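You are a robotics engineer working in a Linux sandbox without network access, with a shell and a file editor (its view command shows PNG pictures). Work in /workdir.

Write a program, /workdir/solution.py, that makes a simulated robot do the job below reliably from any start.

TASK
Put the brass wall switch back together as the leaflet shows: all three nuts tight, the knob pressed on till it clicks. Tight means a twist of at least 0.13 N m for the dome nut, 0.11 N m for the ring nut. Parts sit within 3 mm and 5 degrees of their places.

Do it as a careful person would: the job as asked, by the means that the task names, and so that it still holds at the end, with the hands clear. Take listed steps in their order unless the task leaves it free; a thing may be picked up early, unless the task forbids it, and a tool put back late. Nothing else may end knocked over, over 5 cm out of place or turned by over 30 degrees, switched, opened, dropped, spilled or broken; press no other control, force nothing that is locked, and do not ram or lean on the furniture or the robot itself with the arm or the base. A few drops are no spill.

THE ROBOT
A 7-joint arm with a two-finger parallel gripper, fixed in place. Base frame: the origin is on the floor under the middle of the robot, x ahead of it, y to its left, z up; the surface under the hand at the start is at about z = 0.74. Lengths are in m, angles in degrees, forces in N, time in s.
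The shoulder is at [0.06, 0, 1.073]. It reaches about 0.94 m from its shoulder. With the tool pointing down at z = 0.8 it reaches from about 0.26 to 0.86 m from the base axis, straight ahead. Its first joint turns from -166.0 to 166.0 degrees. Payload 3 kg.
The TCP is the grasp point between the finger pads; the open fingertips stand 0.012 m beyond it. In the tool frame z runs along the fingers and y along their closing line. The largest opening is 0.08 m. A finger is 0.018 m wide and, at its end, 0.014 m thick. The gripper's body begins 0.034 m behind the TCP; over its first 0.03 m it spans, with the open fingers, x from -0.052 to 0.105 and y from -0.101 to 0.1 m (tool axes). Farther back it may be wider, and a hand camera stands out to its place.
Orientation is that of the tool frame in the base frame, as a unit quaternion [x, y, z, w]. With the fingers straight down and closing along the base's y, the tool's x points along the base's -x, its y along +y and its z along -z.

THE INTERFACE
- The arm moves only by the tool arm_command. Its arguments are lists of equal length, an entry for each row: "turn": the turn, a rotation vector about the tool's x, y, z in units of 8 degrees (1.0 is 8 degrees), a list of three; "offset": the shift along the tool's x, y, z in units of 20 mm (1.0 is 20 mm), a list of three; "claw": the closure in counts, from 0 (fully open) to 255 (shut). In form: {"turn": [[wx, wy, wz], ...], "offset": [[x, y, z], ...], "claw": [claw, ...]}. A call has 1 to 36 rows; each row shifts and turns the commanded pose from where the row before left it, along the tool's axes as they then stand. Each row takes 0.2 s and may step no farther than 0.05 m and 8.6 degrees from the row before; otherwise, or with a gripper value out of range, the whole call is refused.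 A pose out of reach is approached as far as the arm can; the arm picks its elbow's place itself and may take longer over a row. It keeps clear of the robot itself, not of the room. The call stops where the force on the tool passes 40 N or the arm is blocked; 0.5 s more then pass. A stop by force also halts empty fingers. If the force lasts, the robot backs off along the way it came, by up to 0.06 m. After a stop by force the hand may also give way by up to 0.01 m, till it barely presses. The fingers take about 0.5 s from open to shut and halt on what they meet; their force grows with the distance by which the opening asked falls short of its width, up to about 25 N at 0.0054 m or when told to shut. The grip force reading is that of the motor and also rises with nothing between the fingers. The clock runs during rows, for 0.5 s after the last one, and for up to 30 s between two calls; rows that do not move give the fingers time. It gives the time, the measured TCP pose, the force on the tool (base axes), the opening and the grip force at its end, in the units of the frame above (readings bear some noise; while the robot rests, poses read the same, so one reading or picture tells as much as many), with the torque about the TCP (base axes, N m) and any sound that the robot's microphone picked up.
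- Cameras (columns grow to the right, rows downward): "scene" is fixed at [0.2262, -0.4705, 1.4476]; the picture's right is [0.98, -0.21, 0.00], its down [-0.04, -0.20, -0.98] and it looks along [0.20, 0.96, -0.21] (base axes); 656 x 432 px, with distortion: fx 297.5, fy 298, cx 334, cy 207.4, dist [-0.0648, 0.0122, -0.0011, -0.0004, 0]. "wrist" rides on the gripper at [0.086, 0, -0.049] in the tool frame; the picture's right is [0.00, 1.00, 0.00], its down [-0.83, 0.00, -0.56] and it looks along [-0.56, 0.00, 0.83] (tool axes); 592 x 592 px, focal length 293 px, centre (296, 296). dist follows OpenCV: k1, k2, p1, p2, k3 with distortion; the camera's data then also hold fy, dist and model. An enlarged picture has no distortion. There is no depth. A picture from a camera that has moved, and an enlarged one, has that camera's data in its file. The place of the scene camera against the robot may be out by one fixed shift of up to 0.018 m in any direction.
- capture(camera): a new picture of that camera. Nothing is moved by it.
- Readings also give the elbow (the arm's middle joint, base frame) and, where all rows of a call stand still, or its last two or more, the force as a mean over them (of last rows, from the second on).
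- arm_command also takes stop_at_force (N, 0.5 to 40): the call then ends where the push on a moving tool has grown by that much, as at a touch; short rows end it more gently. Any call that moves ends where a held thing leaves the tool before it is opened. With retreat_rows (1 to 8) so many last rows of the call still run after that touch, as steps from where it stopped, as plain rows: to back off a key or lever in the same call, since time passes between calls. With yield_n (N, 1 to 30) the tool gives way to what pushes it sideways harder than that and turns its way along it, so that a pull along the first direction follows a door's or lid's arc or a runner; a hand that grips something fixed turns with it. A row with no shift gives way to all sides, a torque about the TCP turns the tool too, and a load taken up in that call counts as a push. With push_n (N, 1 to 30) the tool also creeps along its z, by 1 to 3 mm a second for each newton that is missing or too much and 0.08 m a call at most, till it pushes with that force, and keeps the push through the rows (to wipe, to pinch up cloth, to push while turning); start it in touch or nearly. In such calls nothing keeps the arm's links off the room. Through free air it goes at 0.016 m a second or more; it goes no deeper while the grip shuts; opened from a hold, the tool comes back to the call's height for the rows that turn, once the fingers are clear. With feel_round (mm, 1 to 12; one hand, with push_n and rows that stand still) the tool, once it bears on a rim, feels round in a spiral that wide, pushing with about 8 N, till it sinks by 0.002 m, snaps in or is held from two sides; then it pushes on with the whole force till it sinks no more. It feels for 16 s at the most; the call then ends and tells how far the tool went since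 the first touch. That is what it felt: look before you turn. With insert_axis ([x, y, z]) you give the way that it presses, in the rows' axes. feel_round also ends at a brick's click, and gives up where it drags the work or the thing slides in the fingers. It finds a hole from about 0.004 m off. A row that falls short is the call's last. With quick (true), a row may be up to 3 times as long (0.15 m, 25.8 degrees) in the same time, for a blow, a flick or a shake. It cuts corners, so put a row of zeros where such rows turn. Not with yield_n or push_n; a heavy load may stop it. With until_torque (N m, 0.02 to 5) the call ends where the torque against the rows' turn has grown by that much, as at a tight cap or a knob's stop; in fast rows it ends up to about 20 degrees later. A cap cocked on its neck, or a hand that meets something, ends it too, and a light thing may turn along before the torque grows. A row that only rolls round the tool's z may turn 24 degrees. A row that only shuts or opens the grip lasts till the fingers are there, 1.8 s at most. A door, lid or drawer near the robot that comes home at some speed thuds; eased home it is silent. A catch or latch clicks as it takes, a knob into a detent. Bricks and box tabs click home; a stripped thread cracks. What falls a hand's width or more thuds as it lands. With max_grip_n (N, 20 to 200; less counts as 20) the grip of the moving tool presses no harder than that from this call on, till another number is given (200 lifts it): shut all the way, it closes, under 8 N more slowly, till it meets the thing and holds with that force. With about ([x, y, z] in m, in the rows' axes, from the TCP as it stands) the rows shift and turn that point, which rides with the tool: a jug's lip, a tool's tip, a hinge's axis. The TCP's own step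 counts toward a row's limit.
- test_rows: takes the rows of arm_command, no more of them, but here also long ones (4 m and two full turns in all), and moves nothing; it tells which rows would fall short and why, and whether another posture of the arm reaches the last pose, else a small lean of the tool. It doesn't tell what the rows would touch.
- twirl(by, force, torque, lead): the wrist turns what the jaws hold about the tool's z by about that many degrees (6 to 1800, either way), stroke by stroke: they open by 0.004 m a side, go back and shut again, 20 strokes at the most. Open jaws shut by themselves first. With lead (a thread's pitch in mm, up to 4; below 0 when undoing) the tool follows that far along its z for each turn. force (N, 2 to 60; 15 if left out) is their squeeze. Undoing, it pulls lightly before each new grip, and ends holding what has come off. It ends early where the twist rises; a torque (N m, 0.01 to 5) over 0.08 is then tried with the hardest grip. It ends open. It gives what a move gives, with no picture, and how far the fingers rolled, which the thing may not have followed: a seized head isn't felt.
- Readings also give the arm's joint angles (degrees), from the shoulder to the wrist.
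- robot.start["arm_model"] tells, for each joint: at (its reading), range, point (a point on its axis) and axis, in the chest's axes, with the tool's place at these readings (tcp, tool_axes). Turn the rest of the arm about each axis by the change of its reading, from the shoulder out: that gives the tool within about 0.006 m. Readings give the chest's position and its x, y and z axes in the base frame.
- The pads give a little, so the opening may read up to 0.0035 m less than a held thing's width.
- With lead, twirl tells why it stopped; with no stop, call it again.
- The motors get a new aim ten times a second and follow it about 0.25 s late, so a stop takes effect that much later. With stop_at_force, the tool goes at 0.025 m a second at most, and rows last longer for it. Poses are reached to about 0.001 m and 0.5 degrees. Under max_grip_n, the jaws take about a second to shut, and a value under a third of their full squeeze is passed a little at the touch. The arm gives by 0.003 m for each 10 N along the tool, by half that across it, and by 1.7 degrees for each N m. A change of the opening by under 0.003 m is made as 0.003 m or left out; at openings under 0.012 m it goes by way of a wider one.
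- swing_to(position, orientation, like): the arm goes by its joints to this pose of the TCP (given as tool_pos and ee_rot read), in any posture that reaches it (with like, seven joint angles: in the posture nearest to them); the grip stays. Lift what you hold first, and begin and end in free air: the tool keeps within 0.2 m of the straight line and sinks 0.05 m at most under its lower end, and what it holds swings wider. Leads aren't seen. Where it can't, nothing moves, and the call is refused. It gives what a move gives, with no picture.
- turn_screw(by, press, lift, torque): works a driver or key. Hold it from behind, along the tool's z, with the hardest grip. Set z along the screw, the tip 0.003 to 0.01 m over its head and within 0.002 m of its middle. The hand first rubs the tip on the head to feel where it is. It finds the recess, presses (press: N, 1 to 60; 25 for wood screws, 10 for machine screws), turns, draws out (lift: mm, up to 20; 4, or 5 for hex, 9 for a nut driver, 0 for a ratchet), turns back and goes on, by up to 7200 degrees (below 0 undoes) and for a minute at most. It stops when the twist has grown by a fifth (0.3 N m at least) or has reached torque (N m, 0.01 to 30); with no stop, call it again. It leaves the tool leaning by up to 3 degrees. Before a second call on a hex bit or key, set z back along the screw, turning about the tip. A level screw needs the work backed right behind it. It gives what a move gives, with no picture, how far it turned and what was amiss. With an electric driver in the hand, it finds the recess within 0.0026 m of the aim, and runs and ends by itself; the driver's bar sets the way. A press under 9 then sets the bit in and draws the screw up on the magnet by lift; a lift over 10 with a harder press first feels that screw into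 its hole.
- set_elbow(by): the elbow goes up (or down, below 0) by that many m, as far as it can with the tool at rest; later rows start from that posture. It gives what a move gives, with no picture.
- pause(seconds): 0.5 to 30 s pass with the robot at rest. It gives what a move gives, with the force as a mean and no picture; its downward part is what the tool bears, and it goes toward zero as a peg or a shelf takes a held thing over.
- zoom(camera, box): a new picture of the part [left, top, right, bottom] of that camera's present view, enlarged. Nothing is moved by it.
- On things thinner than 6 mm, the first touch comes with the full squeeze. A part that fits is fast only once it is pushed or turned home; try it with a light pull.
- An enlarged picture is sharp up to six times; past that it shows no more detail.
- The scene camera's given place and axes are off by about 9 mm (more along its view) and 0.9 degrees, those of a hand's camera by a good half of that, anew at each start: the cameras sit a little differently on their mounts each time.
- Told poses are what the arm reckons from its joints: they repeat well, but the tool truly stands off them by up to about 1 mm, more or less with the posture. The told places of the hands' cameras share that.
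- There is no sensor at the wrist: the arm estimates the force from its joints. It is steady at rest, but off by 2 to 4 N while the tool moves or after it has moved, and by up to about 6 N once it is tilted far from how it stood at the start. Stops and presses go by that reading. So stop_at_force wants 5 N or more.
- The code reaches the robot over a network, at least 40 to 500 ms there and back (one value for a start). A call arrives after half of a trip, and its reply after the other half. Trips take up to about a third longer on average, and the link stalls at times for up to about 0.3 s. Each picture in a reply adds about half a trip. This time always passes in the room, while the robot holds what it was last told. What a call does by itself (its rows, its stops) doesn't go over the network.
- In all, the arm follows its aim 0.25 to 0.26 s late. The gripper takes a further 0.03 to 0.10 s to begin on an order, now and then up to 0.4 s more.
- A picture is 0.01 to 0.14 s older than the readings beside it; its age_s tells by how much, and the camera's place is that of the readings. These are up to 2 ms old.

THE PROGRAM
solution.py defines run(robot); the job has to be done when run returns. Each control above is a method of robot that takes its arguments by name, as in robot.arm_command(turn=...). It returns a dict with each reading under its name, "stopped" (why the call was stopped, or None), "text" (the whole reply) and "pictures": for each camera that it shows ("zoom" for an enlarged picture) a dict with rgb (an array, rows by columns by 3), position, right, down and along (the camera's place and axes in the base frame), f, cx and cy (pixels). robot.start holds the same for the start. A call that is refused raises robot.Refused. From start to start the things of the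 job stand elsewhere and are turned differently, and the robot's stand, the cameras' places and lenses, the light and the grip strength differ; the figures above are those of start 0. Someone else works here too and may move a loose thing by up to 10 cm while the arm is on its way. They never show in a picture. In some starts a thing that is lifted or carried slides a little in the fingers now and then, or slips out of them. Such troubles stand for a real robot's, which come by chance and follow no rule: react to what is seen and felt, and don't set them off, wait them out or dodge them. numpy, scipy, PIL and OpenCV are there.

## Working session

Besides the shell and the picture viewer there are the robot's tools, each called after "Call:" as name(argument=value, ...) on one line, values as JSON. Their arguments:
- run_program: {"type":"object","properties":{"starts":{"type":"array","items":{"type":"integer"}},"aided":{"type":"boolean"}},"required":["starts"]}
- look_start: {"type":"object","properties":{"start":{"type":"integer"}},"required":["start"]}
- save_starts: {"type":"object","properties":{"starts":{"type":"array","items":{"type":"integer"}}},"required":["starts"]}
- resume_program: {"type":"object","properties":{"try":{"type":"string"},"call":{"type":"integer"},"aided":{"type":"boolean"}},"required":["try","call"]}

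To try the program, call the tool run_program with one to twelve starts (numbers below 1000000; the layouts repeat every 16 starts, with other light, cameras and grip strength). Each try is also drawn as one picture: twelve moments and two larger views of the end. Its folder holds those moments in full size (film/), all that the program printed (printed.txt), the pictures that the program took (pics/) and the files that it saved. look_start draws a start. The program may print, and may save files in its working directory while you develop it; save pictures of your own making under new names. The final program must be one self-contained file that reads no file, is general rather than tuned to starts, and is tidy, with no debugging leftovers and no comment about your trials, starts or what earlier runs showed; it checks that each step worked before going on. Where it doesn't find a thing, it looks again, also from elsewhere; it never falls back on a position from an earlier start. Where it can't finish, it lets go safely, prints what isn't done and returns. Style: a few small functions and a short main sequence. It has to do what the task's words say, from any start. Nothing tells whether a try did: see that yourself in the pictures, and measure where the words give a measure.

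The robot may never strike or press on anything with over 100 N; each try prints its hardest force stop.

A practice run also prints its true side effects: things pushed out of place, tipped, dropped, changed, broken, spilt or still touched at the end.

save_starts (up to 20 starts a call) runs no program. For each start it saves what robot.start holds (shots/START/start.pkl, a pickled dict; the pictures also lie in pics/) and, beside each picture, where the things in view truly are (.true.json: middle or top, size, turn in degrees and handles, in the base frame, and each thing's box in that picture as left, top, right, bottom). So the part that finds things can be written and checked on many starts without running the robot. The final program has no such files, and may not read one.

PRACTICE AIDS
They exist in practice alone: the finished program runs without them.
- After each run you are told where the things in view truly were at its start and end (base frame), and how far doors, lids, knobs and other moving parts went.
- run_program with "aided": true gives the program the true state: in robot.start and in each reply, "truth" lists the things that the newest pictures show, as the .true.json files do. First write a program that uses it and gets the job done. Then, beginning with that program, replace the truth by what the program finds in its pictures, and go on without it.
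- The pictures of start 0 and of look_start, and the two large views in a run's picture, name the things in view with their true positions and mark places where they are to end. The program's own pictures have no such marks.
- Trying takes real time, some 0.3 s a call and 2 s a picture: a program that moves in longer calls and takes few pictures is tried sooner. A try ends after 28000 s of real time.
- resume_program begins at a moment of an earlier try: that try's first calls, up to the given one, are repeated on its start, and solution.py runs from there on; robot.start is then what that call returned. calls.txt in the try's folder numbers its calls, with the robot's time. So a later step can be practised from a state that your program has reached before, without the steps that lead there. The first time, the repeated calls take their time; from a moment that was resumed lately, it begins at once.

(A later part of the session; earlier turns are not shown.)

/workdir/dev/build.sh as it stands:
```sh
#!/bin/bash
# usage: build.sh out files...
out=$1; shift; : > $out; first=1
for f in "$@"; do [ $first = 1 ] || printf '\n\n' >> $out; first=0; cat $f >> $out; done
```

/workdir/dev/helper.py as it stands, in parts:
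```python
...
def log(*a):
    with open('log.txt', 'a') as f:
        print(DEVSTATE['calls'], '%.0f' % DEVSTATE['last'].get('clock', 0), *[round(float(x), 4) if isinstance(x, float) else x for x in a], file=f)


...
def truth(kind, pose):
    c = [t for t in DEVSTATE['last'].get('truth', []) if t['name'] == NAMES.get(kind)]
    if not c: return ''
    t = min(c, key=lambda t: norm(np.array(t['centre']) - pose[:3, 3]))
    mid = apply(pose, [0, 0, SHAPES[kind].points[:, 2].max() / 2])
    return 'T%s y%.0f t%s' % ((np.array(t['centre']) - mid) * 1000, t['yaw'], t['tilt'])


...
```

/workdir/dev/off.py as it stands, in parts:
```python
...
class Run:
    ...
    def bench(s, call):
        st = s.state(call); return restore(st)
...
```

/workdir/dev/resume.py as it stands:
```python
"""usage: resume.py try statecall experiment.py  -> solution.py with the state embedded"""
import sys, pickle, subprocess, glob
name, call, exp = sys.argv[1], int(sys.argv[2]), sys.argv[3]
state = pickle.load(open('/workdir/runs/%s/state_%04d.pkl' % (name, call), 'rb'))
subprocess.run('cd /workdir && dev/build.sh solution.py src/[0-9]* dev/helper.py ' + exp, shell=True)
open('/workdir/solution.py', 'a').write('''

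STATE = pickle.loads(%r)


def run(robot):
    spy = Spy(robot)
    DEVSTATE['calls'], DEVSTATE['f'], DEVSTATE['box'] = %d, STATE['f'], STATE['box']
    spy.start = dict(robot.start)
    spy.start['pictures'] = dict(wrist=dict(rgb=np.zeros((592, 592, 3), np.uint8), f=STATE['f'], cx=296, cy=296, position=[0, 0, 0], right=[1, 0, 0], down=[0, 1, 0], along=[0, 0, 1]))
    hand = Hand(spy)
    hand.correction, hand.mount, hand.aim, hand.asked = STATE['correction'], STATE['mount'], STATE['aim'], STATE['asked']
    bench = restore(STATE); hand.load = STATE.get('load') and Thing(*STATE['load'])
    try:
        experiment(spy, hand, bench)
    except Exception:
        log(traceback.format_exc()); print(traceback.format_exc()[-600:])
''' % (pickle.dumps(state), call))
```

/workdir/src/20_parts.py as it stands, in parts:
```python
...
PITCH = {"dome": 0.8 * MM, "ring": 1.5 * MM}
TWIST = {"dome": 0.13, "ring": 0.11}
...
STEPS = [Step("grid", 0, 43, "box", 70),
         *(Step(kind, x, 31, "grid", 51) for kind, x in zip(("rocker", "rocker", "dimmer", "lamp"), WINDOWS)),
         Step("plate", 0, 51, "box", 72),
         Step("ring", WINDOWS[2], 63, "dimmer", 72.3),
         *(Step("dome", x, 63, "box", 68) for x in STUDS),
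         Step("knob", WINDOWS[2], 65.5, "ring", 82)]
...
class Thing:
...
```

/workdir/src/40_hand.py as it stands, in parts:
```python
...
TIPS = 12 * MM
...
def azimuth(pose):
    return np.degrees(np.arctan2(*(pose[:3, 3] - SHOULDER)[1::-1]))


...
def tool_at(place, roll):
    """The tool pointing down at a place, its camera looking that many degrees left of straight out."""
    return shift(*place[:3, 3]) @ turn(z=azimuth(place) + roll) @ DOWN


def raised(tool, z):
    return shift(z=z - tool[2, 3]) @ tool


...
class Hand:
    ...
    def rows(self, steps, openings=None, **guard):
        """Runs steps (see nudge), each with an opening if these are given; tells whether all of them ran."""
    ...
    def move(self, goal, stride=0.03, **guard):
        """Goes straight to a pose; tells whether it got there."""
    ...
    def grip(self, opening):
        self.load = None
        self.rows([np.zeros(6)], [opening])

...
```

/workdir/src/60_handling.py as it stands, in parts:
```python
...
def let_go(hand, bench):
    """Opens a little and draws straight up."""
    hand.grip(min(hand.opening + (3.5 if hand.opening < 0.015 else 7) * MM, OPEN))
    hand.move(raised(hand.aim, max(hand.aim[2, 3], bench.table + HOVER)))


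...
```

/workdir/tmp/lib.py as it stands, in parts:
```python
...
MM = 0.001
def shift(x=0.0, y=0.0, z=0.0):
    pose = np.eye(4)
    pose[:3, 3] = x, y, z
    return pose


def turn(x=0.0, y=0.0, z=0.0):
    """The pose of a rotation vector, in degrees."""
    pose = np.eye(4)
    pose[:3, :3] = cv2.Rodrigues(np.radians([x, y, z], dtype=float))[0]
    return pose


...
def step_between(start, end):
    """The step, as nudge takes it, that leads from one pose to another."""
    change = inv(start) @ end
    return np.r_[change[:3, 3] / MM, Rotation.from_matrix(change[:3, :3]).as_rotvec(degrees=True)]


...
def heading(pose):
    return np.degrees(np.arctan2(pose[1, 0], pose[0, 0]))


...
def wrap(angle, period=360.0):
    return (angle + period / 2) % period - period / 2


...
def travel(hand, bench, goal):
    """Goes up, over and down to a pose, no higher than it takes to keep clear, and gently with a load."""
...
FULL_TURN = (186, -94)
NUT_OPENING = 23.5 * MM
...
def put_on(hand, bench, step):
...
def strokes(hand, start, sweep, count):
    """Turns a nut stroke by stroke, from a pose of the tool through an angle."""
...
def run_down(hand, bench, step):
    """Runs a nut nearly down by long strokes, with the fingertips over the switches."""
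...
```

View /workdir/runs/027_start5/film.png

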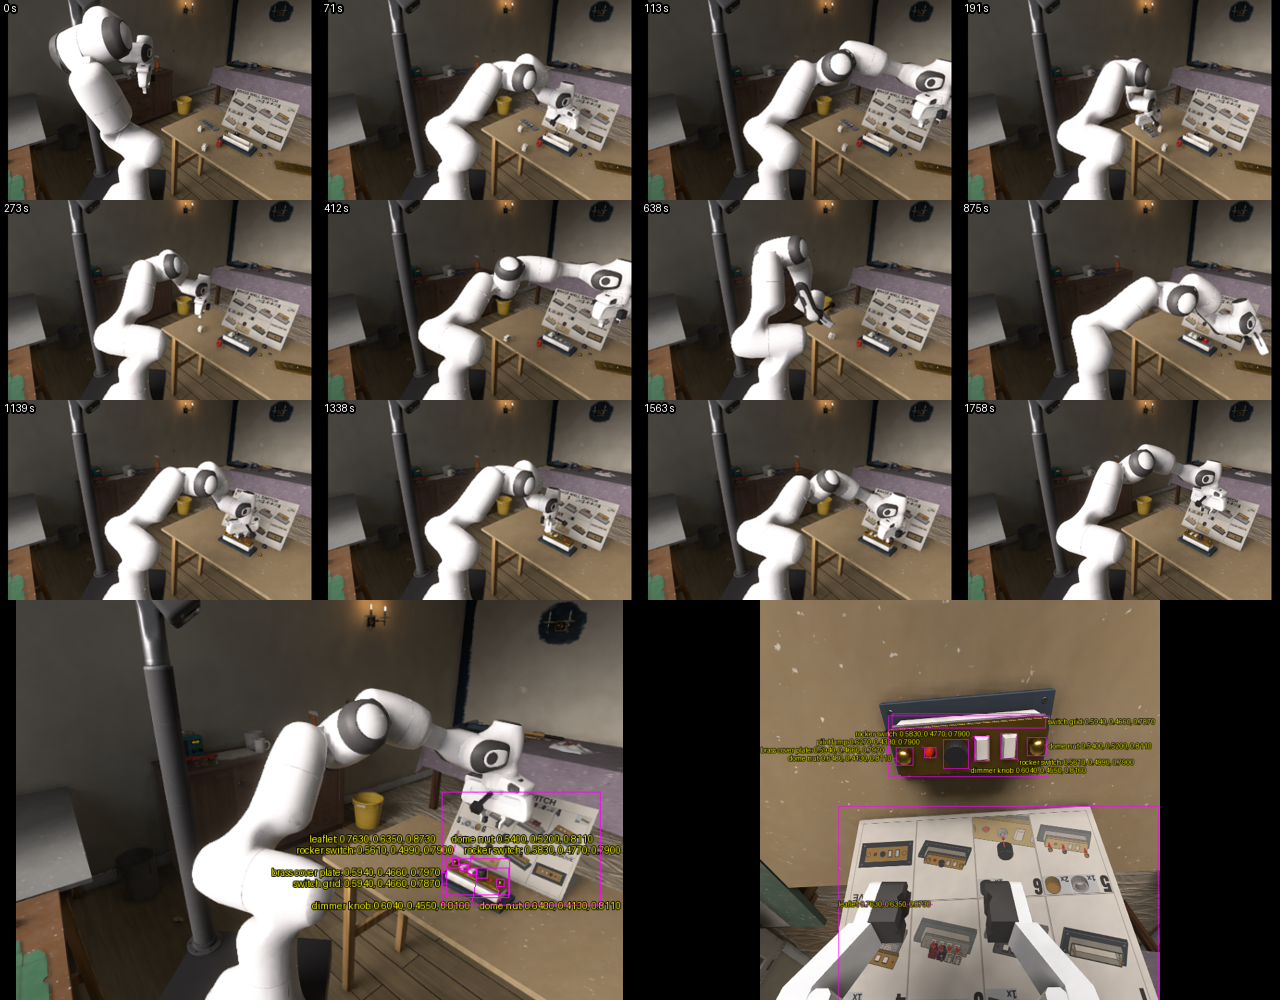

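```bash
cd /workdir && for s in 3 6 8 9 10; do echo "--- $s"; grep -E "resists|inspect (ring|dome)|started" runs/027_start$s/log.txt | cut -c1-130 | head -24; done; head -c 1500 runs/027_start3/calls.txt
```

```text
--- 3
258 584 started [-2.9, 0.6, -1.7]  T[0.1 0.8 0.2] y-152 t1
266 593 inspect ring 0.44 [ 0.9  1.3  7.2  0.  -0.  -7.6] T[0.6 1.3 1.1] y-152 t0
276 631 inspect ring 0.36 [ 0.3  0.5  2.2  0.  -0.  -7.6] T[0.3 0.7 1.1] y170 t0
285 652 resists 1 T[1.3 0.7 0.1] y-17 t0
294 672 resists 1 T[0.3 0.7 0.1] y150 t0
303 692 resists 1 T[ 0.3  0.7 -0.9] y-44 t0
312 711 resists 2 T[ 0.3  0.7 -1.9] y130 t0
317 717 inspect ring 0.46 [ 0.1  0.4 -0.6  0.  -0.  -7.6] T[0.4 0.5 0.9] y130 t0
335 759 started [5.3, -1.5, -4.6]  T[ 0.5  1.3 -0.1] y133 t0
343 768 inspect dome 0.57 [ 0.9  0.2  4.1 -0.   0.  -0.1] T[0.5 0.9 0.7] y133 t0
353 805 inspect dome 0.62 [ 1.1  0.5  1.5 -0.   0.  -0.1] T[0.3 1.1 0.3] y92 t0
360 821 inspect dome 0.46 [ 1.3  0.5  1.1  0.   0.  -0.1] T[0.3 1.2 0.7] y173 t0
367 837 inspect dome 0.62 [ 1.1  0.2  0.5  0.   0.  -0.1] T[0.5 1.1 0.3] y-107 t0
376 858 resists 0 T[0.5 1.1 0.3] y59 t0
385 877 resists 1 T[0.5 1.1 0.3] y43 t0
394 896 resists 2 T[0.5 1.1 0.3] y42 t0
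399 902 inspect dome 0.56 [ 1.   0.1 -0.1  0.   0.  -0.1] T[0.7 1.  0.9] y42 t0
416 942 started [1.1, -1.7, -5.0]  T[1.1 1.3 0.7] y-79 t0
424 952 inspect dome 0.64 [  1.2   0.3   4.1  -0.   -0.  -13.7] T[0.6 1.2 0.7] y-78 t0
434 989 inspect dome 0.62 [  1.    0.2   1.7  -0.   -0.  -13.7] T[0.7 1.  0.1] y-118 t0
442 1012 inspect dome 0.59 [  0.9   0.1   0.3  -0.   -0.  -13.7] T[0.8 0.9 0.5] y42 t0
451 1034 resists 0 T[0.8 0.9 0.5] y-152 t0
460 1053 resists 0 T[0.8 0.9 0.5] y-173 t0
469 1072 resists 0 T[0.8 0.9 0.5] y-173 t0
--- 6
334 700 started [-0.1, -1.5, -3.4]  T[ 1.5 -0.2  1.2] y-59 t1
342 708 inspect ring 0.5 [ 1.1  1.1  6.2 -0.  -0.  -5.2] T[ 0.2 -0.4  2.7] y-59 t0
352 744 inspect ring 0.54 [ 0.8  0.9  1.7  0.  -0.  -5.2] T[ 0.5 -0.4  2.2] y-98 t0
361 765 resists 1 T[ 0.5 -0.4  1.2] y73 t0
370 782 resists 2 T[ 0.5 -0.4  1.2] y-100 t0
375 787 inspect ring 0.48 [ 0.9  1.2 -0.1  0.  -0.  -5.2] T[ 0.3 -0.6  3. ] y-100 t0
401 840 started [5.9, -6.5, -4.8]  T[1.1 0.  1.8] y-40 t0
409 848 inspect dome 0.6 [  1.6   0.3   3.6   0.   -0.  -58.2] T[ 1.2 -1.   1.8] y-40 t0
419 884 inspect dome 0.74 [  1.5   0.1   1.    0.    0.  -58.2] T[ 1.4 -1.   1.4] y-81 t0
426 900 inspect dome 0.71 [  1.6   0.4   0.3   0.    0.  -58.2] T[ 1.2 -1.1  2.1] y-2 t0
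435 920 resists 1 T[ 1.2 -1.1  1.1] y175 t0
444 938 resists 1 T[ 1.2 -1.1  1.1] y-20 t0
453 954 resists 2 T[ 1.2 -1.1  1.1] y-143 t0
458 960 inspect dome 0.67 [  1.3   0.2  -0.6   0.    0.  -58.2] T[ 1.5 -1.2  2. ] y-143 t0
477 1003 started [-0.1, -4.3, -5.7]  T[ 0.5 -1.   1.8] y-117 t0
485 1012 inspect dome 0.61 [  1.5   0.1   3.6  -0.   -0.  -10.1] T[ 0.8 -0.7  1.8] y-118 t0
495 1048 inspect dome 0.67 [  1.7   0.    0.9  -0.   -0.  -10.1] T[ 0.7 -0.5  1.5] y-158 t0
502 1063 inspect dome 0.6 [  1.8   0.1   0.1   0.   -0.  -10.1] T[ 0.5 -0.5  2.3] y-79 t0
511 1086 resists 1 T[ 0.5 -0.5  1.3] y90 t0
520 1103 resists 2 T[ 0.5 -0.5  1.3] y-94 t0
525 1108 inspect dome 0.64 [  1.7  -0.1   0.    0.   -0.  -10.1] T[ 0.8 -0.4  1.4] y-94 t0
--- 8
215 527 started [1.0, -2.1, -0.4]  T[ 0.1  0.3 -1.1] y-10 t0
223 538 inspect ring 0.58 [  0.6   0.7   7.4   0.    0.  -99.3] T[ 0.5  0.6 -0. ] y-10 t0
233 578 inspect ring 0.56 [  0.4  -0.4   2.7   0.    0.  -99.3] T[ 0.3  0.3 -0.3] y-49 t0
240 597 inspect ring 0.48 [ -0.1  -0.8   1.6   0.    0.  -99.3] T[ 1.   0.2 -0.2] y33 t0
249 622 resists 0 T[-0.   0.2 -1.2] y-162 t0
258 643 resists 0 T[ 1.  -0.8 -2.2] y2 t0
267 664 resists 1 T[ 1.   0.2 -2.2] y-99 t0
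276 685 resists 1 T[ 1.   0.2 -2.2] y-101 t0
285 706 resists 2 T[ 1.   0.2 -2.2] y-100 t0
290 712 inspect ring 0.61 [  1.   -0.8  -0.1   0.    0.  -99.3] T[ 0.3  1.  -0.5] y-100 t0
307 759 started [-0.2, 1.1, -2.2]  T[ 0.   0.3 -1.1] y41 t0
315 770 inspect dome 0.55 [-0.5  0.5  4.3  0.  -0.  -2.1] T[ 0.1  0.4 -0.4] y41 t0
325 810 inspect dome 0.64 [-0.3  0.3  1.9 -0.  -0.  -2.1] T[ 0.1  0.6 -1. ] y1 t0
333 835 inspect dome 0.67 [-0.5  0.1  0.7 -0.  -0.  -2.1] T[ 0.4  0.6 -0.8] y161 t0
342 860 resists 1 T[ 0.4  0.6 -0.8] y-35 t0
351 880 resists 2 T[ 0.4  0.6 -0.8] y-51 t0
356 887 inspect dome 0.73 [-0.2  0.3  0.3  0.  -0.  -2.1] T[ 0.1  0.7 -0.4] y-51 t0
373 931 started [3.2, 3.5, -0.1]  T[-0.1  0.5 -1.3] y173 t0
381 942 inspect dome 0.68 [ -0.2   0.4   4.3  -0.   -0.  -58.1] T[ 0.5  0.1 -0.4] y173 t0
391 982 inspect dome 0.59 [ -0.2   0.    2.    0.   -0.  -58.1] T[ 0.7  0.3 -1.1] y131 t0
399 1007 inspect dome 0.66 [ -0.5   0.1   0.7  -0.   -0.  -58.1] T[ 0.9  0.1 -0.8] y-69 t0
408 1031 resists 1 T[ 0.9  0.1 -0.8] y116 t0
417 1051 resists 2 T[ 0.9  0.1 -0.8] y78 t0
422 1058 inspect dome 0.77 [ -0.3   0.1   0.1  -0.   -0.  -58.1] T[ 0.7  0.2 -0.2] y78 t0
--- 9
234 600 started [-3.5, -2.2, -2.3]  T[ 0.7 -0.6  0.1] y-9 t1
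242 611 inspect ring 0.59 [ 0.4  1.1  7.4  0.  -0.  -9.7] T[-0.4  0.7  0.4] y-9 t0
252 650 inspect ring 0.47 [ 0.9  0.1  2.5  0.  -0.  -9.7] T[-0.   0.8  0.3] y-47 t0
261 674 resists 0 T[-0.   0.8 -0.7] y115 t0
270 694 resists 1 T[-0.   0.8 -0.7] y-76 t0
279 714 resists 1 T[-0.   0.8 -1.7] y88 t0
288 735 resists 1 T[-0.   0.8 -2.7] y-98 t0
297 755 resists 2 T[-0.   0.8 -2.7] y-100 t0
302 761 inspect ring 0.57 [ 1.   0.3 -0.2  0.  -0.  -9.7] T[-0.2  0.7 -0. ] y-100 t0
319 803 started [-2.0, -0.3, -5.0]  T[ 0.6  0.1 -0.2] y160 t0
327 813 inspect dome 0.66 [  0.1   0.3   4.4  -0.   -0.  -91.9] T[ 0.1  0.4 -0.1] y160 t0
337 852 inspect dome 0.73 [  0.    0.1   2.2  -0.   -0.  -91.9] T[ 0.3  0.5 -0.9] y120 t0
346 884 inspect dome 0.78 [  0.1   0.3   0.3  -0.   -0.  -91.9] T[0.1 0.4 0. ] y68 t0
355 907 resists 1 T[0.1 0.4 0. ] y68 t0
364 926 resists 2 T[0.1 0.4 0. ] y67 t0
369 933 inspect dome 0.7 [ -0.    0.4   0.   -0.   -0.  -91.9] T[0.1 0.3 0.3] y67 t0
403 1013 started [0.0, -0.1, -5.2]  T[ 0.1  0.6 -0.1] y130 t0
411 1024 inspect dome 0.64 [ -0.1   0.5   4.3  -0.    0.  -29.7] T[-0.4  0.6  0. ] y130 t0
421 1062 inspect dome 0.74 [  0.    0.4   1.9  -0.   -0.  -29.7] T[-0.4  0.8 -0.6] y90 t0
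429 1086 inspect dome 0.64 [  0.1   0.4   0.5  -0.    0.  -29.7] T[-0.5  0.8 -0.2] y-111 t0
438 1110 resists 0 T[-0.5  0.8 -0.2] y54 t0
447 1130 resists 1 T[-0.5  0.8 -0.2] y37 t0
456 1149 resists 2 T[-0.5  0.8 -0.2] y37 t0
461 1155 inspect dome 0.78 [ -0.    0.4   0.3  -0.   -0.  -29.7] T[-0.4  0.7  0. ] y37 t0
--- 10
282 649 started [-6.7, -4.4, 0.7]  T[ 0.7 -1.5  0.1] y177 t2
290 660 inspect ring 0.61 [ -0.3   1.    7.5   0.   -0.  -73.6] T[ 0.8 -1.3  0.5] y177 t0
300 699 inspect ring 0.67 [  0.7   0.6   3.    0.   -0.  -73.6] T[ 0.4 -0.4  0. ] y139 t0
307 716 inspect ring 0.58 [  1.    0.8   1.6   0.   -0.  -73.6] T[ 0.1 -0.2  0.4] y-140 t0
316 738 resists 1 T[ 0.1 -0.2 -0.6] y46 t0
325 759 resists 1 T[ 0.1 -0.2 -1.6] y-150 t0
334 778 resists 2 T[ 0.1 -0.2 -1.6] y79 t0
339 785 inspect ring 0.54 [  0.7   0.9  -0.    0.   -0.  -73.6] T[ 0.2 -0.5  0. ] y79 t0
357 830 started [-0.4, 0.2, -3.1]  T[ 0.8 -0.2  0.3] y-2 t0
365 840 inspect dome 0.54 [ 0.3  0.1  4.6 -0.   0.  -5.6] T[ 0.9 -0.8 -0.1] y-2 t0
375 878 inspect dome 0.65 [ 0.4  0.   1.9 -0.   0.  -5.6] T[ 0.8 -0.7 -0.4] y-43 t0
383 902 inspect dome 0.55 [ 0.3 -0.   0.9 -0.   0.  -5.6] T[ 1.  -0.8 -0.4] y117 t0
390 919 inspect dome 0.58 [ 0.4  0.2  0.5 -0.   0.  -5.6] T[ 0.7 -0.9 -0. ] y-104 t0
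399 941 resists 1 T[ 0.7 -0.9 -0. ] y-106 t0
408 960 resists 2 T[ 0.7 -0.9 -0. ] y-106 t0
413 966 inspect dome 0.67 [ 0.3  0.2  0.1 -0.   0.  -5.6] T[ 0.7 -0.9  0.4] y-106 t0
430 1007 started [-2.9, -4.4, -2.9]  T[ 0.4  0.1 -0.2] y-56 t0
438 1017 inspect dome 0.61 [  0.6  -0.2   4.3  -0.   -0.  -48. ] T[ 0.2 -0.1  0.2] y-55 t0
448 1056 inspect dome 0.66 [  0.6  -0.    1.7  -0.   -0.  -48. ] T[ 0.1 -0.2 -0.2] y-97 t0
456 1081 inspect dome 0.59 [  0.3  -0.    1.   -0.   -0.  -48. ] T[ 0.3 -0.4 -0.5] y63 t0
463 1098 inspect dome 0.53 [  0.4  -0.1   0.7  -0.   -0.  -48. ] T[ 0.3 -0.2 -0.2] y-158 t0
472 1120 resists 1 T[ 0.3 -0.2 -0.2] y-160 t0
481 1138 resists 2 T[ 0.3 -0.2 -0.2] y-160 t0
486 1145 inspect dome 0.7 [  0.5  -0.    0.4  -0.   -0.  -48. ] T[ 0.2 -0.3  0.1] y-160 t0
1 0.8 s arm_command
2 3.7 s arm_command
3 3.9 s zoom
4 16.0 s arm_command
5 16.2 s zoom
6 29.2 s arm_command
7 29.3 s zoom
8 36.8 s arm_command
9 36.9 s zoom
10 39.9 s arm_command
11 40.1 s zoom
12 43.0 s arm_command
13 43.2 s zoom
14 47.0 s arm_command
15 47.1 s zoom
16 53.2 s arm_command
17 53.4 s zoom
18 56.7 s arm_command
19 56.9 s zoom
20 60.2 s arm_command
21 60.4 s zoom
22 63.8 s arm_command
23 63.9 s zoom
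24 65.1 s arm_command
25 66.2 s arm_command
26 67.4 s arm_command
27 71.6 s arm_command
28 73.0 s arm_command
29 74.6 s arm_command
30 77.6 s arm_command
31 77.8 s zoom
32 80.6 s arm_command
33 80.7 s zoom
34 84.7 s arm_command
35 84.9 s zoom
36 87.6 s arm_command
37 87.8 s zoom
38 91.6 s arm_command
39 91.7 s zoom
40 97.3 s arm_command
41 97.5 s zoom
42 131.4 s arm_command
43 132.2 s arm_command
44 132.4 s zoom
45 133.9 s arm_command
46 135.6 s arm_command
47 136.9 s arm_command
48 140.5 s arm_command
49 143.8 s arm_command
50 144.9 s arm_command
51 146.3 s arm_command
52 150.3 s arm_command
53 154.3 s arm_command
54 155.6 s arm_command
55 155.8 s zoom
56 158.8 s arm_command
57 160.8 s arm_command
58 162.2 s arm_command
59 164.1 s arm_command
60 169.0 s arm_command
61 170.3 s arm_command
62 170.4 s zoom
63 173.1 s arm_command
64 174.3 s arm_command
65 178.0 s arm_command
66 181.3 s arm_command
67 182.8 s arm_command
68 184.3 s arm_command
69 186.2 s arm_command
70 189.9 s arm_command
71 190.0 s zoom
72 190.3 s zoom
73 191.5 s arm_command
74 193.4 s arm_command
75 20
```

```bash
cd /workdir && ls runs/027_start3/state* runs/027_start6/state* | tr '\n' ' ' && grep -n "=====" runs/027_start3/log.txt runs/027_start6/log.txt | cut -c1-80
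cat > dev/x6.py <<'EOF'
def probe(hand, start, step):
    nut = Thing(step.kind, start @ shift(z=0.008))
    hand.move(start)
    t0 = hand.reply["torque"][2]
    hand.grip(0)
    t1 = hand.reply["torque"][2]
    hand.rows([(0, 0, 0, 0, 0, 4)] * 7)
    t2 = hand.reply["torque"][2]
    ts = []
    for _ in range(2):
        hand.rows([np.zeros(6)] * 2); ts.append(hand.reply["torque"][2])
    hand.aim = start @ turn(z=28)
    us = []
    hand.grip(NUT_OPENING); us.append(hand.reply["torque"][2])
    for _ in range(2):
        hand.rows([np.zeros(6)] * 2); us.append(hand.reply["torque"][2])
    log("probe", step.kind, t0, t1, t2, ts, us, "diff", round(np.mean(ts) - np.mean(us), 3), truth(step.kind, nut.pose))


def experiment(robot, hand, bench):
    for step in STEPS[len(bench.done):][:2]:
        put_on(hand, bench, step)
        nut, seat = bench.seated[step], step.seat(bench.box)
        travel(hand, bench, tool_at(raised(seat, bench.table + 0.11), FULL_TURN[1]))
        hand.grip(NUT_OPENING)
        run_down(hand, bench, step)
        start = tool_at(raised(nut.pose, seat[2, 3] + 2.5 * MM + TIPS), wrap(heading(bench.box) + 180 - azimuth(seat)) + 28)
        for _ in range(10 if step.kind == "ring" else 7):
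            strokes(hand, start, 56, 1)
            probe(hand, start, step)
        let_go(hand, bench)
        nut.pose = raised(nut.pose, seat[2, 3])
EOF
```

```text
runs/027_start3/state_0059.pkl runs/027_start3/state_0080.pkl runs/027_start3/state_0101.pkl runs/027_start3/state_0109.pkl runs/027_start3/state_0138.pkl runs/027_start3/state_0159.pkl runs/027_start3/state_0181.pkl runs/027_start3/state_0202.pkl runs/027_start3/state_0241.pkl runs/027_start3/state_0317.pkl runs/027_start3/state_0399.pkl runs/027_start3/state_0501.pkl runs/027_start6/state_0083.pkl runs/027_start6/state_0092.pkl runs/027_start6/state_0129.pkl runs/027_start6/state_0151.pkl runs/027_start6/state_0173.pkl runs/027_start6/state_0195.pkl runs/027_start6/state_0234.pkl runs/027_start6/state_0256.pkl runs/027_start6/state_0278.pkl runs/027_start6/state_0281.pkl runs/027_start6/state_0317.pkl runs/027_start6/state_0375.pkl runs/027_start6/state_0458.pkl runs/027_start6/state_0525.pkl runs/027_start3/log.txt:29:59 164 ===== grid
runs/027_start3/log.txt:39:80 206 ===== rocker
runs/027_start3/log.txt:49:101 247 ===== rocker
runs/027_start3/log.txt:65:138 348 ===== rocker
runs/027_start3/log.txt:75:159 390 ===== dimmer
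runs/027_start3/log.txt:86:181 432 ===== lamp
runs/027_start3/log.txt:96:202 470 ===== plate
runs/027_start3/log.txt:113:241 546 ===== ring
runs/027_start3/log.txt:130:317 717 ===== dome
runs/027_start3/log.txt:148:399 902 ===== dome
runs/027_start3/log.txt:168:501 1131 ===== knob
runs/027_start6/log.txt:36:83 196 ===== grid
runs/027_start6/log.txt:53:129 317 ===== grid
runs/027_start6/log.txt:65:151 361 ===== rocker
runs/027_start6/log.txt:75:173 397 ===== rocker
runs/027_start6/log.txt:85:195 437 ===== dimmer
runs/027_start6/log.txt:103:234 503 ===== lamp
runs/027_start6/log.txt:113:256 538 ===== plate
runs/027_start6/log.txt:123:278 578 ===== ring
runs/027_start6/log.txt:132:317 656 ===== ring
runs/027_start6/log.txt:147:375 787 ===== dome
runs/027_start6/log.txt:172:458 960 ===== dome
runs/027_start6/log.txt:190:525 1108 ===== knob
```

```bash
cd /workdir && cp solution.py tmp/v2_dev.py && python dev/resume.py 027_start3 241 dev/x6.py && python -c "import solution"
```

```text
(no output)
```

Call:
resume_program(try="027_start3", call=241, aided=true)

```text
start 3: the program ran to its end; ended at 1025 s after 270 calls; force stops 0; side effects: none; picture: runs/028_start3/film.png
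truly, at the start (base frame, m): switch grid middle [0.784, 0.164, 0.744], turned 48.0 degrees; rocker switch middle [0.7, 0.31, 0.759], turned 138.0 degrees; rocker switch middle [0.658, 0.062, 0.759], turned -123.0 degrees; dimmer module middle [0.569, 0.091, 0.766], turned 97.0 degrees; pilot lamp middle [0.675, -0.241, 0.759], turned -153.0 degrees; brass cover plate middle [0.832, -0.247, 0.746], turned -87.0 degrees; dome nut middle [0.549, 0.0, 0.747], turned 133.0 degrees; dome nut middle [0.631, -0.17, 0.747], turned -70.0 degrees; dimmer knob middle [0.674, -0.087, 0.75], turned 34.0 degrees
truly, at the end (base frame, m): switch grid middle [0.75, -0.039, 0.787], turned 89.0 degrees; rocker switch middle [0.75, 0.007, 0.79], turned -91.0 degrees; rocker switch middle [0.75, -0.024, 0.79], turned -91.0 degrees; dimmer module middle [0.75, -0.055, 0.797], turned -92.0 degrees; brass cover plate middle [0.75, -0.04, 0.797], turned -90.0 degrees; dome nut middle [0.75, 0.036, 0.811], turned 42.0 degrees; dome nut middle [0.631, -0.17, 0.747], turned -70.0 degrees; ring nut middle [0.75, -0.055, 0.807], turned 120.0 degrees; dimmer knob middle [0.674, -0.087, 0.75], turned 34.0 degrees; leaflet middle [0.989, -0.04, 0.873], turned -90.0 degrees
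```

```bash
cd /workdir && grep -E "probe|inspect" runs/028_start3/log.txt | cut -c1-190
```

```text
266 592 inspect ring 0.39 [ 0.5  1.2  6.9  0.  -0.  -7.3] T[0.7 0.9 1.4] y-151 t0
276 630 inspect ring 0.41 [ 0.2  0.2  2.5  0.  -0.  -7.3] T[0.6 0.6 0.8] y170 t0
287 648 probe ring 0.03 0.04 -0.02 [-0.02, -0.03] [-0.04, -0.03, -0.03] diff 0.008 T[0.6 0.6 4.8] y87 t0
298 664 probe ring -0.18 -0.18 0.01 [0.02, 0.01] [0.0, 0.01, 0.0] diff 0.012 T[0.6 0.6 3.8] y5 t0
309 680 probe ring 0.0 0.02 0.03 [0.04, 0.02] [0.02, 0.03, 0.03] diff 0.003 T[0.6 0.6 3.8] y-79 t0
320 696 probe ring 0.11 0.11 0.07 [0.06, 0.08] [0.06, 0.07, 0.06] diff 0.007 T[0.6 0.6 3.8] y-161 t0
331 712 probe ring -0.05 -0.06 -0.01 [-0.01, -0.02] [-0.03, -0.02, -0.02] diff 0.008 T[0.6 0.6 2.8] y115 t0
342 728 probe ring 0.02 0.02 -0.02 [-0.02, -0.02] [0.01, 0.03, 0.01] diff -0.037 T[0.6 0.6 2.8] y32 t0
353 744 probe ring 0.09 0.09 0.11 [0.12, 0.12] [0.12, 0.13, 0.12] diff -0.003 T[0.6 0.6 2.8] y-53 t0
364 761 probe ring 0.05 0.05 0.02 [0.04, 0.03] [0.03, 0.03, 0.04] diff 0.002 T[0.6 0.6 1.8] y-136 t0
375 777 probe ring 0.11 0.11 0.04 [0.05, 0.05] [0.05, 0.05, 0.04] diff 0.003 T[0.6 0.6 1.8] y141 t0
386 793 probe ring 0.03 0.03 0.19 [0.12, 0.11] [0.07, 0.08, 0.07] diff 0.042 T[0.6 0.6 1.8] y119 t0
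414 848 inspect dome 0.56 [ 0.9  0.4  4.2 -0.  -0.  -0.3] T[0.4 0.8 0.6] y133 t0
424 885 inspect dome 0.65 [ 1.2  0.6  1.7 -0.  -0.  -0.3] T[0.2 1.1 0.1] y93 t0
432 908 inspect dome 0.71 [ 1.1  0.3  0.8 -0.  -0.  -0.3] T[0.4 1.  0. ] y-107 t0
443 927 probe dome 0.01 0.0 0.09 [0.05, 0.08] [0.06, 0.06, 0.06] diff 0.005 T[0.4 1.  9.3] y170 t0
454 943 probe dome 0.03 0.01 -0.07 [-0.09, -0.08] [-0.06, -0.06, -0.07] diff -0.022 T[0.4 1.  9.3] y87 t0
465 959 probe dome 0.01 0.02 0.14 [0.06, 0.06] [0.04, 0.04, 0.03] diff 0.023 T[0.4 1.  9.3] y43 t0
476 975 probe dome 0.06 0.13 0.12 [0.03, 0.04] [0.02, 0.02, 0.02] diff 0.015 T[0.4 1.  9.3] y43 t0
487 991 probe dome -0.08 -0.12 0.15 [0.11, 0.08] [0.07, 0.09, 0.07] diff 0.018 T[0.4 1.  9.3] y43 t0
498 1007 probe dome 0.03 0.05 0.13 [0.03, 0.03] [0.0, 0.0, 0.0] diff 0.03 T[0.4 1.  9.3] y42 t0
509 1023 probe dome 0.06 0.05 0.09 [0.05, 0.03] [0.04, 0.03, 0.03] diff 0.007 T[0.4 1.  9.3] y42 t0
```

```bash
cd /workdir && grep -l twirl dev/* src_v1/* 2>/dev/null; grep -l twirl runs/*/calls.txt | head; for s in 0 1 2 3 4 5 6 7 8 9 10 11; do grep " width " runs/027_start$s/log.txt | tail -2 | awk '{printf "%s/%s ", $4, $5}'; echo; done
```

```text
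runs/009_start0/calls.txt
runs/010_start0/calls.txt
runs/011_start0/calls.txt
runs/012_start0/calls.txt
runs/013_start0/calls.txt
runs/014_start0/calls.txt
0.0168/24.4 0.0265/24.8 
0.0/29.4 0.0259/38.9 
0.0167/36.5 0.0258/35.9 
0.026/23.1 0.0264/22.8 
0.026/34.9 0.026/35.3 
0.0258/26.0 0.0265/26.3 
0.0165/43.3 0.0257/44.0 
0.0166/37.2 0.0263/36.6 
0.0168/28.4 0.0259/27.7 
0.0264/24.7 0.0264/25.1 
0.0166/43.1 0.0259/42.8 
0.0168/25.0 0.026/25.4 
```

```bash
cd /workdir && for r in 009 010 011 012 013 014; do echo "== $r"; ls runs/${r}_start0 | tr '\n' ' ' | cut -c1-200; echo; cat runs/${r}_start0/printed.txt runs/${r}_start0/log.txt 2>/dev/null | grep -iE "twirl|twist|roll" | cut -c1-420 | head -8; done
```

```text
== 009
calls.txt film film.png pics printed.txt solution.py 

twirl z 0.8202 e None F [-0.8, -1.6, -0.2] T [0.23, -0.06, -0.07] w 0.0281 0.1  200.2 {'fingers rolled': 360.0, 'strokes': 3}
fingers rolled: 360.0
twirl z 0.8205 e None F [-0.5, -0.7, 1.7] T [0.02, -0.15, -0.03] w 0.0281 0.0  225.4 {'fingers rolled': 360.0, 'strokes': 3}
twirl z 0.8201 e None F [0.9, -1.4, -0.6] T [0.02, -0.01, -0.02] w 0.0281 0.1  250.6 {'fingers rolled': 360.0, 'strokes': 3}
== 010
calls.txt film film.png pics printed.txt solution.py 

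twirl z 0.8209 e None F [-0.3, -2.3, 1.0] T [0.25, -0.02, -0.03] w 0.0279 0.1  316.3 {'fingers rolled': 1130.0, 'strokes': 7}
fingers rolled: 1130.0
twirl z 0.8211 e None F [-1.5, -1.9, 0.8] T [0.16, -0.22, -0.02] w 0.0277 0.0 the twist at the wrist rose to the torque asked for 359.0 {'fingers rolled': 236.0, 'strokes': 5}
fingers rolled: 236.0
stopped: the twist at the wrist rose to the torque asked for
== 011
calls.txt film film.png pics printed.txt solution.py 

== 012
calls.txt film film.png pics printed.txt solution.py 

== 013
calls.txt film film.png pics printed.txt ring_h0.png ring_h1.png ring_h2.png ring_seen.png solution.py 

== 014
calls.txt film film.png pics printed.txt ring_h0.png ring_h1.png ring_h2.png ring_seen.png solution.py 
```

```bash
cd /workdir && cat > dev/x7.py <<'EOF'
def experiment(robot, hand, bench):
    for step in STEPS[len(bench.done):][:2]:
        put_on(hand, bench, step)
        nut, seat = bench.seated[step], step.seat(bench.box)
        travel(hand, bench, tool_at(raised(seat, bench.table + 0.11), FULL_TURN[1]))
        hand.grip(NUT_OPENING)
        run_down(hand, bench, step)
        start = tool_at(raised(nut.pose, seat[2, 3] + 2.5 * MM + TIPS), wrap(heading(bench.box) + 180 - azimuth(seat)) + 28)
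        strokes(hand, start, 56, 3 if step.kind == "ring" else 1)
        for k in range(16 if step.kind == "ring" else 12):
            hand.move(start)
            hand.reply = robot.twirl(by=50, force=60, torque=1.15 * TWIST[step.kind], lead=PITCH[step.kind] / MM)
            hand.aim, hand.asked = hand.pose, hand.opening
            log("twirl", step.kind, step_between(start, hand.pose), hand.opening, hand.reply["stopped"], truth(step.kind, nut.pose))
            if k == 0: log(hand.reply["text"])
        let_go(hand, bench)
        nut.pose = raised(nut.pose, seat[2, 3])
EOF
python dev/resume.py 027_start3 241 dev/x7.py
```

```text
(no output)
```

Call:
resume_program(try="027_start3", call=241, aided=true)

```text
start 3: the program ran to its end; ended at 1101 s after 153 calls; force stops 0; side effects: none; picture: runs/029_start3/film.png
truly, at the start (base frame, m): switch grid middle [0.784, 0.164, 0.744], turned 48.0 degrees; rocker switch middle [0.7, 0.31, 0.759], turned 138.0 degrees; rocker switch middle [0.658, 0.062, 0.759], turned -123.0 degrees; dimmer module middle [0.569, 0.091, 0.766], turned 97.0 degrees; pilot lamp middle [0.675, -0.241, 0.759], turned -153.0 degrees; brass cover plate middle [0.832, -0.247, 0.746], turned -87.0 degrees; dome nut middle [0.549, 0.0, 0.747], turned 133.0 degrees; dome nut middle [0.631, -0.17, 0.747], turned -70.0 degrees; dimmer knob middle [0.674, -0.087, 0.75], turned 34.0 degrees
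truly, at the end (base frame, m): switch grid middle [0.75, -0.041, 0.787], turned 89.0 degrees; rocker switch middle [0.75, 0.006, 0.79], turned -90.0 degrees; rocker switch middle [0.75, -0.025, 0.79], turned -91.0 degrees; dimmer module middle [0.75, -0.056, 0.797], turned -91.0 degrees; brass cover plate middle [0.75, -0.041, 0.797], turned -90.0 degrees; dome nut middle [0.75, 0.036, 0.811], turned 39.0 degrees; dome nut middle [0.631, -0.17, 0.747], turned -70.0 degrees; ring nut middle [0.75, -0.056, 0.807], turned 120.0 degrees; dimmer knob middle [0.674, -0.087, 0.75], turned 34.0 degrees; leaflet middle [0.989, -0.04, 0.873], turned -90.0 degrees
```

```bash
cd /workdir && grep -E "twirl|EXTRA|Error" runs/029_start3/log.txt | cut -c1-190 | sed 's/the twist at the wrist/TW/'
```

```text
283 652 EXTRA {'fingers rolled': 50.0, 'strokes': 1}
283 652 twirl ring [-0.5  0.2  0.4  0.2  0.  50.1] 0.0285 None T[0.5 0.7 0.1] y-46 t0
285 660 EXTRA {'fingers rolled': 50.0, 'strokes': 1}
285 660 twirl ring [ 0.5 -0.3 -0.7 -0.1 -0.1 49.8] 0.0285 None T[1.5 0.7 0.1] y-96 t0
287 668 EXTRA {'fingers rolled': 50.0, 'strokes': 1}
287 668 twirl ring [-0.1 -0.2  0.5 -0.3 -0.1 49.9] 0.0285 None T[0.5 0.7 0.1] y-145 t0
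289 676 EXTRA {'fingers rolled': 50.0, 'strokes': 1}
289 676 twirl ring [-0.4  0.2 -0.2 -0.1  0.1 50.4] 0.0285 None T[0.5 0.7 0.1] y165 t0
291 684 EXTRA {'fingers rolled': 50.0, 'strokes': 1}
291 684 twirl ring [-0.1 -0.3 -0.   0.3 -0.  49.8] 0.0285 None T[ 0.5  0.7 -0.9] y115 t0
293 692 EXTRA {'fingers rolled': 50.0, 'strokes': 1}
293 692 twirl ring [ 0.2  0.4 -0.4  0.1 -0.1 50.1] 0.0285 None T[ 0.5  0.7 -0.9] y65 t0
295 700 EXTRA {'fingers rolled': 50.0, 'strokes': 1}
295 700 twirl ring [-0.3 -0.2  0.7 -0.2 -0.  49.9] 0.0285 None T[ 0.5  0.7 -0.9] y15 t0
297 708 EXTRA {'fingers rolled': 50.0, 'strokes': 1}
297 708 twirl ring [-0.1  0.4 -0.1  0.1  0.1 50.1] 0.0285 None T[ 0.5  0.7 -0.9] y-35 t0
299 716 EXTRA {'fingers rolled': 50.0, 'strokes': 1}
299 716 twirl ring [ 0.3  0.   0.2 -0.1 -0.1 49.7] 0.0285 None T[ 0.5  0.7 -0.9] y-84 t0
301 724 EXTRA {'fingers rolled': 50.0, 'strokes': 1}
301 724 twirl ring [ 0.2 -0.1  0.6  0.   0.3 49.9] 0.0285 None T[ 0.5  0.7 -1.9] y-134 t0
303 732 EXTRA {'fingers rolled': 50.0, 'strokes': 1}
303 732 twirl ring [ 0.4 -0.  -0.4  0.3 -0.2 50.1] 0.0285 None T[ 0.5  0.7 -1.9] y177 t0
305 740 EXTRA {'fingers rolled': 50.0, 'strokes': 1}
305 740 twirl ring [-0.2  0.1  1.1 -0.2 -0.1 49.9] 0.0285 None T[ 0.5 -0.3 -1.9] y127 t0
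307 754 EXTRA {'fingers rolled': 2.0, 'strokes': 2}
307 754 twirl ring [ 0.8  0.3 -0.5 -0.3  0.2  5.7] 0.0282 TW rose to the torque asked for T[ 0.5  0.7 -1.9] y123 t0
309 767 EXTRA {'fingers rolled': 2.0, 'strokes': 2}
309 767 twirl ring [-0.6 -0.  -0.3  0.3  0.1  7.1] 0.0285 TW rose to the torque asked for T[ 0.5  0.7 -1.9] y121 t0
311 779 EXTRA {'fingers rolled': 2.0, 'strokes': 2}
311 779 twirl ring [ 0.4  0.6  0.5 -0.1  0.2  2.8] 0.0285 TW rose to the torque asked for T[ 0.5 -0.3 -1.9] y120 t0
313 792 EXTRA {'fingers rolled': 1.0, 'strokes': 2}
313 792 twirl ring [ 0.3  0.1  0.6 -0.1  0.2  1.7] 0.0285 TW rose to the torque asked for T[ 0.5 -0.3 -1.9] y120 t0
370 945 EXTRA {'fingers rolled': 16.0, 'strokes': 2}
370 945 twirl dome [-0.3 -0.2 -0.2 -0.   0.  18.9] 0.0282 TW rose to the torque asked for T[0.4 0.3 0.4] y40 t0
372 958 EXTRA {'fingers rolled': 17.0, 'strokes': 2}
372 958 twirl dome [-0.4 -0.1 -0.4 -0.   0.  19.1] 0.0279 TW rose to the torque asked for T[0.4 0.3 0.4] y40 t0
374 972 EXTRA {'fingers rolled': 18.0, 'strokes': 2}
374 972 twirl dome [-0.5 -0.1 -0.5 -0.   0.  19.7] 0.0279 TW rose to the torque asked for T[0.4 0.3 0.4] y40 t0
376 986 EXTRA {'fingers rolled': 18.0, 'strokes': 2}
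376 986 twirl dome [-0.8 -0.3  0.2 -0.   0.  19.4] 0.0279 TW rose to the torque asked for T[0.4 0.3 0.4] y40 t0
378 1000 EXTRA {'fingers rolled': 18.0, 'strokes': 2}
378 1000 twirl dome [ 0.   0.   0.1  0.  -0.2 19.4] 0.0279 TW rose to the torque asked for T[0.4 0.3 0.4] y40 t0
380 1014 EXTRA {'fingers rolled': 17.0, 'strokes': 2}
380 1014 twirl dome [ 0.1  0.   0.1  0.  -0.2 20.4] 0.0279 TW rose to the torque asked for T[0.4 0.3 0.4] y40 t0
382 1028 EXTRA {'fingers rolled': 17.0, 'strokes': 2}
382 1028 twirl dome [ 1.   0.4  0.1  0.  -0.2 20.4] 0.0279 TW rose to the torque asked for T[0.4 0.3 0.4] y40 t0
384 1042 EXTRA {'fingers rolled': 17.0, 'strokes': 2}
384 1042 twirl dome [ 0.4  0.2  0.2 -0.1 -0.1 20.2] 0.0279 TW rose to the torque asked for T[0.4 0.3 0.4] y40 t0
386 1056 EXTRA {'fingers rolled': 17.0, 'strokes': 2}
386 1056 twirl dome [-0.1 -0.   0.3  0.  -0.2 21.3] 0.0279 TW rose to the torque asked for T[0.4 0.3 0.4] y40 t0
388 1070 EXTRA {'fingers rolled': 16.0, 'strokes': 2}
388 1070 twirl dome [-0.1 -0.  -0.2 -0.1 -0.1 19.3] 0.0282 TW rose to the torque asked for T[0.4 0.3 0.4] y40 t0
390 1084 EXTRA {'fingers rolled': 16.0, 'strokes': 2}
390 1084 twirl dome [-0.5 -0.1  0.1  0.  -0.2 18.8] 0.0282 TW rose to the torque asked for T[0.4 0.3 0.4] y40 t0
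392 1098 EXTRA {'fingers rolled': 18.0, 'strokes': 2}
392 1098 twirl dome [ 0.3  0.1 -0.2  0.  -0.2 20.1] 0.0279 TW rose to the torque asked for T[0.4 0.3 0.4] y39 t0
```

```bash
cd /workdir && tail -4 runs/029_start3/calls.txt && cat > dev/x8.py <<'EOF'
def experiment(robot, hand, bench):
    hand.aim, hand.asked = hand.pose, hand.opening
    for step, tips in ((STEPS[7], 2.5), (STEPS[7], 1.2), (STEPS[6], 2.5)):
        seat = step.seat(bench.box)
        start = tool_at(raised(seat, seat[2, 3] + tips * MM + TIPS), wrap(heading(bench.box) + 180 - azimuth(seat)) + 28)
        hand.move(raised(hand.aim, bench.table + 0.11))
        hand.move(raised(start, bench.table + 0.11))
        for torque in (0.11, 0.13, 0.14, 0.16, 0.18, 0.2, 0.23, 0.27, 0.35, 0.6):
            hand.move(start)
            hand.reply = robot.twirl(by=50, force=60, torque=torque, lead=PITCH[step.kind] / MM)
            hand.aim, hand.asked = hand.pose, hand.opening
            log("twirl", step.kind, tips, torque, step_between(start, hand.pose), hand.reply["fingers rolled"], hand.reply["strokes"], hand.reply["stopped"], truth(step.kind, seat))
EOF
python dev/resume.py 027_start3 241 dev/x8.py
```

```text
391 1085.7 s arm_command
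392 1098.4 s twirl
393 1099.4 s arm_command
394 1100.7 s arm_command
```

Call:
resume_program(try="029_start3", call=392, aided=true)

```text
start 3: the program ran to its end; ended at 1452 s after 66 calls; force stops 0; side effects: none; picture: runs/030_start3/film.png
truly, at the start (base frame, m): switch grid middle [0.784, 0.164, 0.744], turned 48.0 degrees; rocker switch middle [0.7, 0.31, 0.759], turned 138.0 degrees; rocker switch middle [0.658, 0.062, 0.759], turned -123.0 degrees; dimmer module middle [0.569, 0.091, 0.766], turned 97.0 degrees; pilot lamp middle [0.675, -0.241, 0.759], turned -153.0 degrees; brass cover plate middle [0.832, -0.247, 0.746], turned -87.0 degrees; dome nut middle [0.549, 0.0, 0.747], turned 133.0 degrees; dome nut middle [0.631, -0.17, 0.747], turned -70.0 degrees; dimmer knob middle [0.674, -0.087, 0.75], turned 34.0 degrees
truly, at the end (base frame, m): switch grid middle [0.75, -0.041, 0.787], turned 89.0 degrees; rocker switch middle [0.75, 0.006, 0.79], turned -90.0 degrees; rocker switch middle [0.75, -0.025, 0.79], turned -91.0 degrees; dimmer module middle [0.75, -0.056, 0.797], turned -91.0 degrees; pilot lamp middle [0.75, -0.087, 0.79], turned -91.0 degrees; brass cover plate middle [0.75, -0.041, 0.797], turned -90.0 degrees; dome nut middle [0.75, 0.036, 0.811], turned 5.0 degrees; dome nut middle [0.631, -0.17, 0.747], turned -70.0 degrees; ring nut middle [0.75, -0.056, 0.807], turned 119.0 degrees; dimmer knob middle [0.674, -0.087, 0.75], turned 34.0 degrees; leaflet middle [0.989, -0.04, 0.873], turned -90.0 degrees
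```

```bash
cd /workdir && grep -E "twirl|heard|Error" runs/030_start3/log.txt | cut -c1-230 | sed 's/the twist at the wrist/TW/'
```

```text
245 1114 twirl dome 2.5 0.11 [ 0.   0.1  0.  -0.1 -0.1  0.5] 0.0 2 TW rose to the torque asked for T[ 0.7 -0.1  0.8] y39 t0
247 1128 twirl dome 2.5 0.13 [ 0.2 -0.  -0.2 -0.1 -0.1 19.7] 19.0 2 TW rose to the torque asked for T[ 0.7 -0.1  0.8] y39 t0
249 1142 twirl dome 2.5 0.14 [ 0.4  0.   0.   0.  -0.2 21.3] 18.0 2 TW rose to the torque asked for T[ 0.7 -0.1  0.8] y39 t0
251 1156 twirl dome 2.5 0.16 [ 0.  -0.1 -0.2  0.  -0.2 21.9] 17.0 2 TW rose to the torque asked for T[ 0.7 -0.1  0.8] y39 t0
253 1170 twirl dome 2.5 0.18 [ 0.  -0.1 -0.4  0.  -0.2 22.8] 18.0 2 TW rose to the torque asked for T[ 0.7 -0.1  0.8] y39 t0
255 1179 twirl dome 2.5 0.2 [ 0.6 -0.1 -0.1 -0.3  0.  50. ] 50.0 1 None T[ 0.7 -0.1  0.8] y39 t0
257 1188 twirl dome 2.5 0.23 [ 0.1 -0.5  0.5  0.3  0.2 50.1] 50.0 1 None T[ 0.7 -0.1  0.8] y39 t0
259 1197 twirl dome 2.5 0.27 [-0.2 -1.2 -0.5 -0.2 -0.  49.9] 50.0 1 None T[ 0.7 -0.1  0.8] y39 t0
261 1206 twirl dome 2.5 0.35 [ 0.3 -0.4  0.5 -0.  -0.3 50.1] 50.0 1 None T[ 0.7 -0.1  0.8] y38 t0
263 1214 twirl dome 2.5 0.6 [ 0.1 -0.6 -0.5  0.1  0.1 50.1] 50.0 1 None T[ 0.7 -0.1  0.8] y38 t0
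267 1230 twirl dome 1.2 0.11 [-0.6  0.1 -0.1 -0.   0.   1.3] 2.0 2 TW rose to the torque asked for T[ 0.7 -0.1  0.8] y38 t0
269 1243 twirl dome 1.2 0.13 [-0.   0.2 -0.3 -0.1 -0.1  0.7] 2.0 2 TW rose to the torque asked for T[ 0.7 -0.1  0.8] y38 t0
271 1257 twirl dome 1.2 0.14 [ 0.1 -0.3 -0.2  0.  -0.2 21.3] 18.0 2 TW rose to the torque asked for T[ 0.7 -0.1  0.8] y38 t0
273 1272 twirl dome 1.2 0.16 [ 0.1 -0.3  0.   0.  -0.2 22.3] 22.0 2 TW rose to the torque asked for T[ 0.7 -0.1  0.8] y38 t0
275 1286 twirl dome 1.2 0.18 [ 0.6 -0.1  0.3  0.  -0.2 29.1] 22.0 2 TW rose to the torque asked for T[ 0.7 -0.1  0.8] y31 t0
277 1294 twirl dome 1.2 0.2 [ 0.4 -0.3 -0.5 -0.  -0.3 50. ] 50.0 1 None T[ 0.7 -0.1  0.8] y31 t0
279 1304 twirl dome 1.2 0.23 [ 0.1 -0.5  0.2 -0.2  0.1 50.1] 50.0 1 None T[ 0.7 -0.1  0.8] y31 t0
281 1313 twirl dome 1.2 0.27 [ 0.3 -0.2  0.2  0.1  0.4 50.1] 50.0 1 None T[ 0.7 -0.1  0.8] y5 t0
283 1321 twirl dome 1.2 0.35 [ 0.4 -0.4  0.5 -0.  -0.3 49.7] 50.0 1 None T[ 0.7 -0.1  0.8] y5 t0
285 1329 twirl dome 1.2 0.6 [ 0.5 -0.4  0.1 -0.1 -0.1 50.1] 50.0 1 None T[ 0.7 -0.1  0.8] y5 t0
289 1345 twirl ring 2.5 0.11 [-0.9 -0.1 -0.4 -0.   0.2  1.1] 1.0 2 TW rose to the torque asked for 
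291 1357 twirl ring 2.5 0.13 [-0.5  0.  -0.5 -0.   0.2  0.5] 2.0 2 TW rose to the torque asked for 
293 1370 twirl ring 2.5 0.14 [ 0.1  0.1 -0.2 -0.   0.2  0.6] 1.0 2 TW rose to the torque asked for 
295 1384 twirl ring 2.5 0.16 [ 0.3 -0.2 -0.4  0.  -0.2 33.1] 30.0 2 TW rose to the torque asked for 
297 1400 twirl ring 2.5 0.18 [ 0.8 -0.5  0.5 -0.1 -0.1 51.4] 50.0 2 None 
299 1417 twirl ring 2.5 0.2 [ 0.2 -0.7 -0.5  0.1 -0.1 50.5] 50.0 2 None 
301 1426 twirl ring 2.5 0.23 [ 0.9 -0.7  0.8  0.  -0.  50.1] 50.0 1 None 
303 1435 twirl ring 2.5 0.27 [ 0.1 -1.  -0.4  0.1  0.1 50.1] 50.0 1 None 
305 1444 twirl ring 2.5 0.35 [ 1.  -0.4  0.7 -0.1  0.1 49.8] 50.0 1 None 
307 1452 twirl ring 2.5 0.6 [ 0.  -1.4 -0.2  0.2  0.1 50.1] 50.0 1 None 
```

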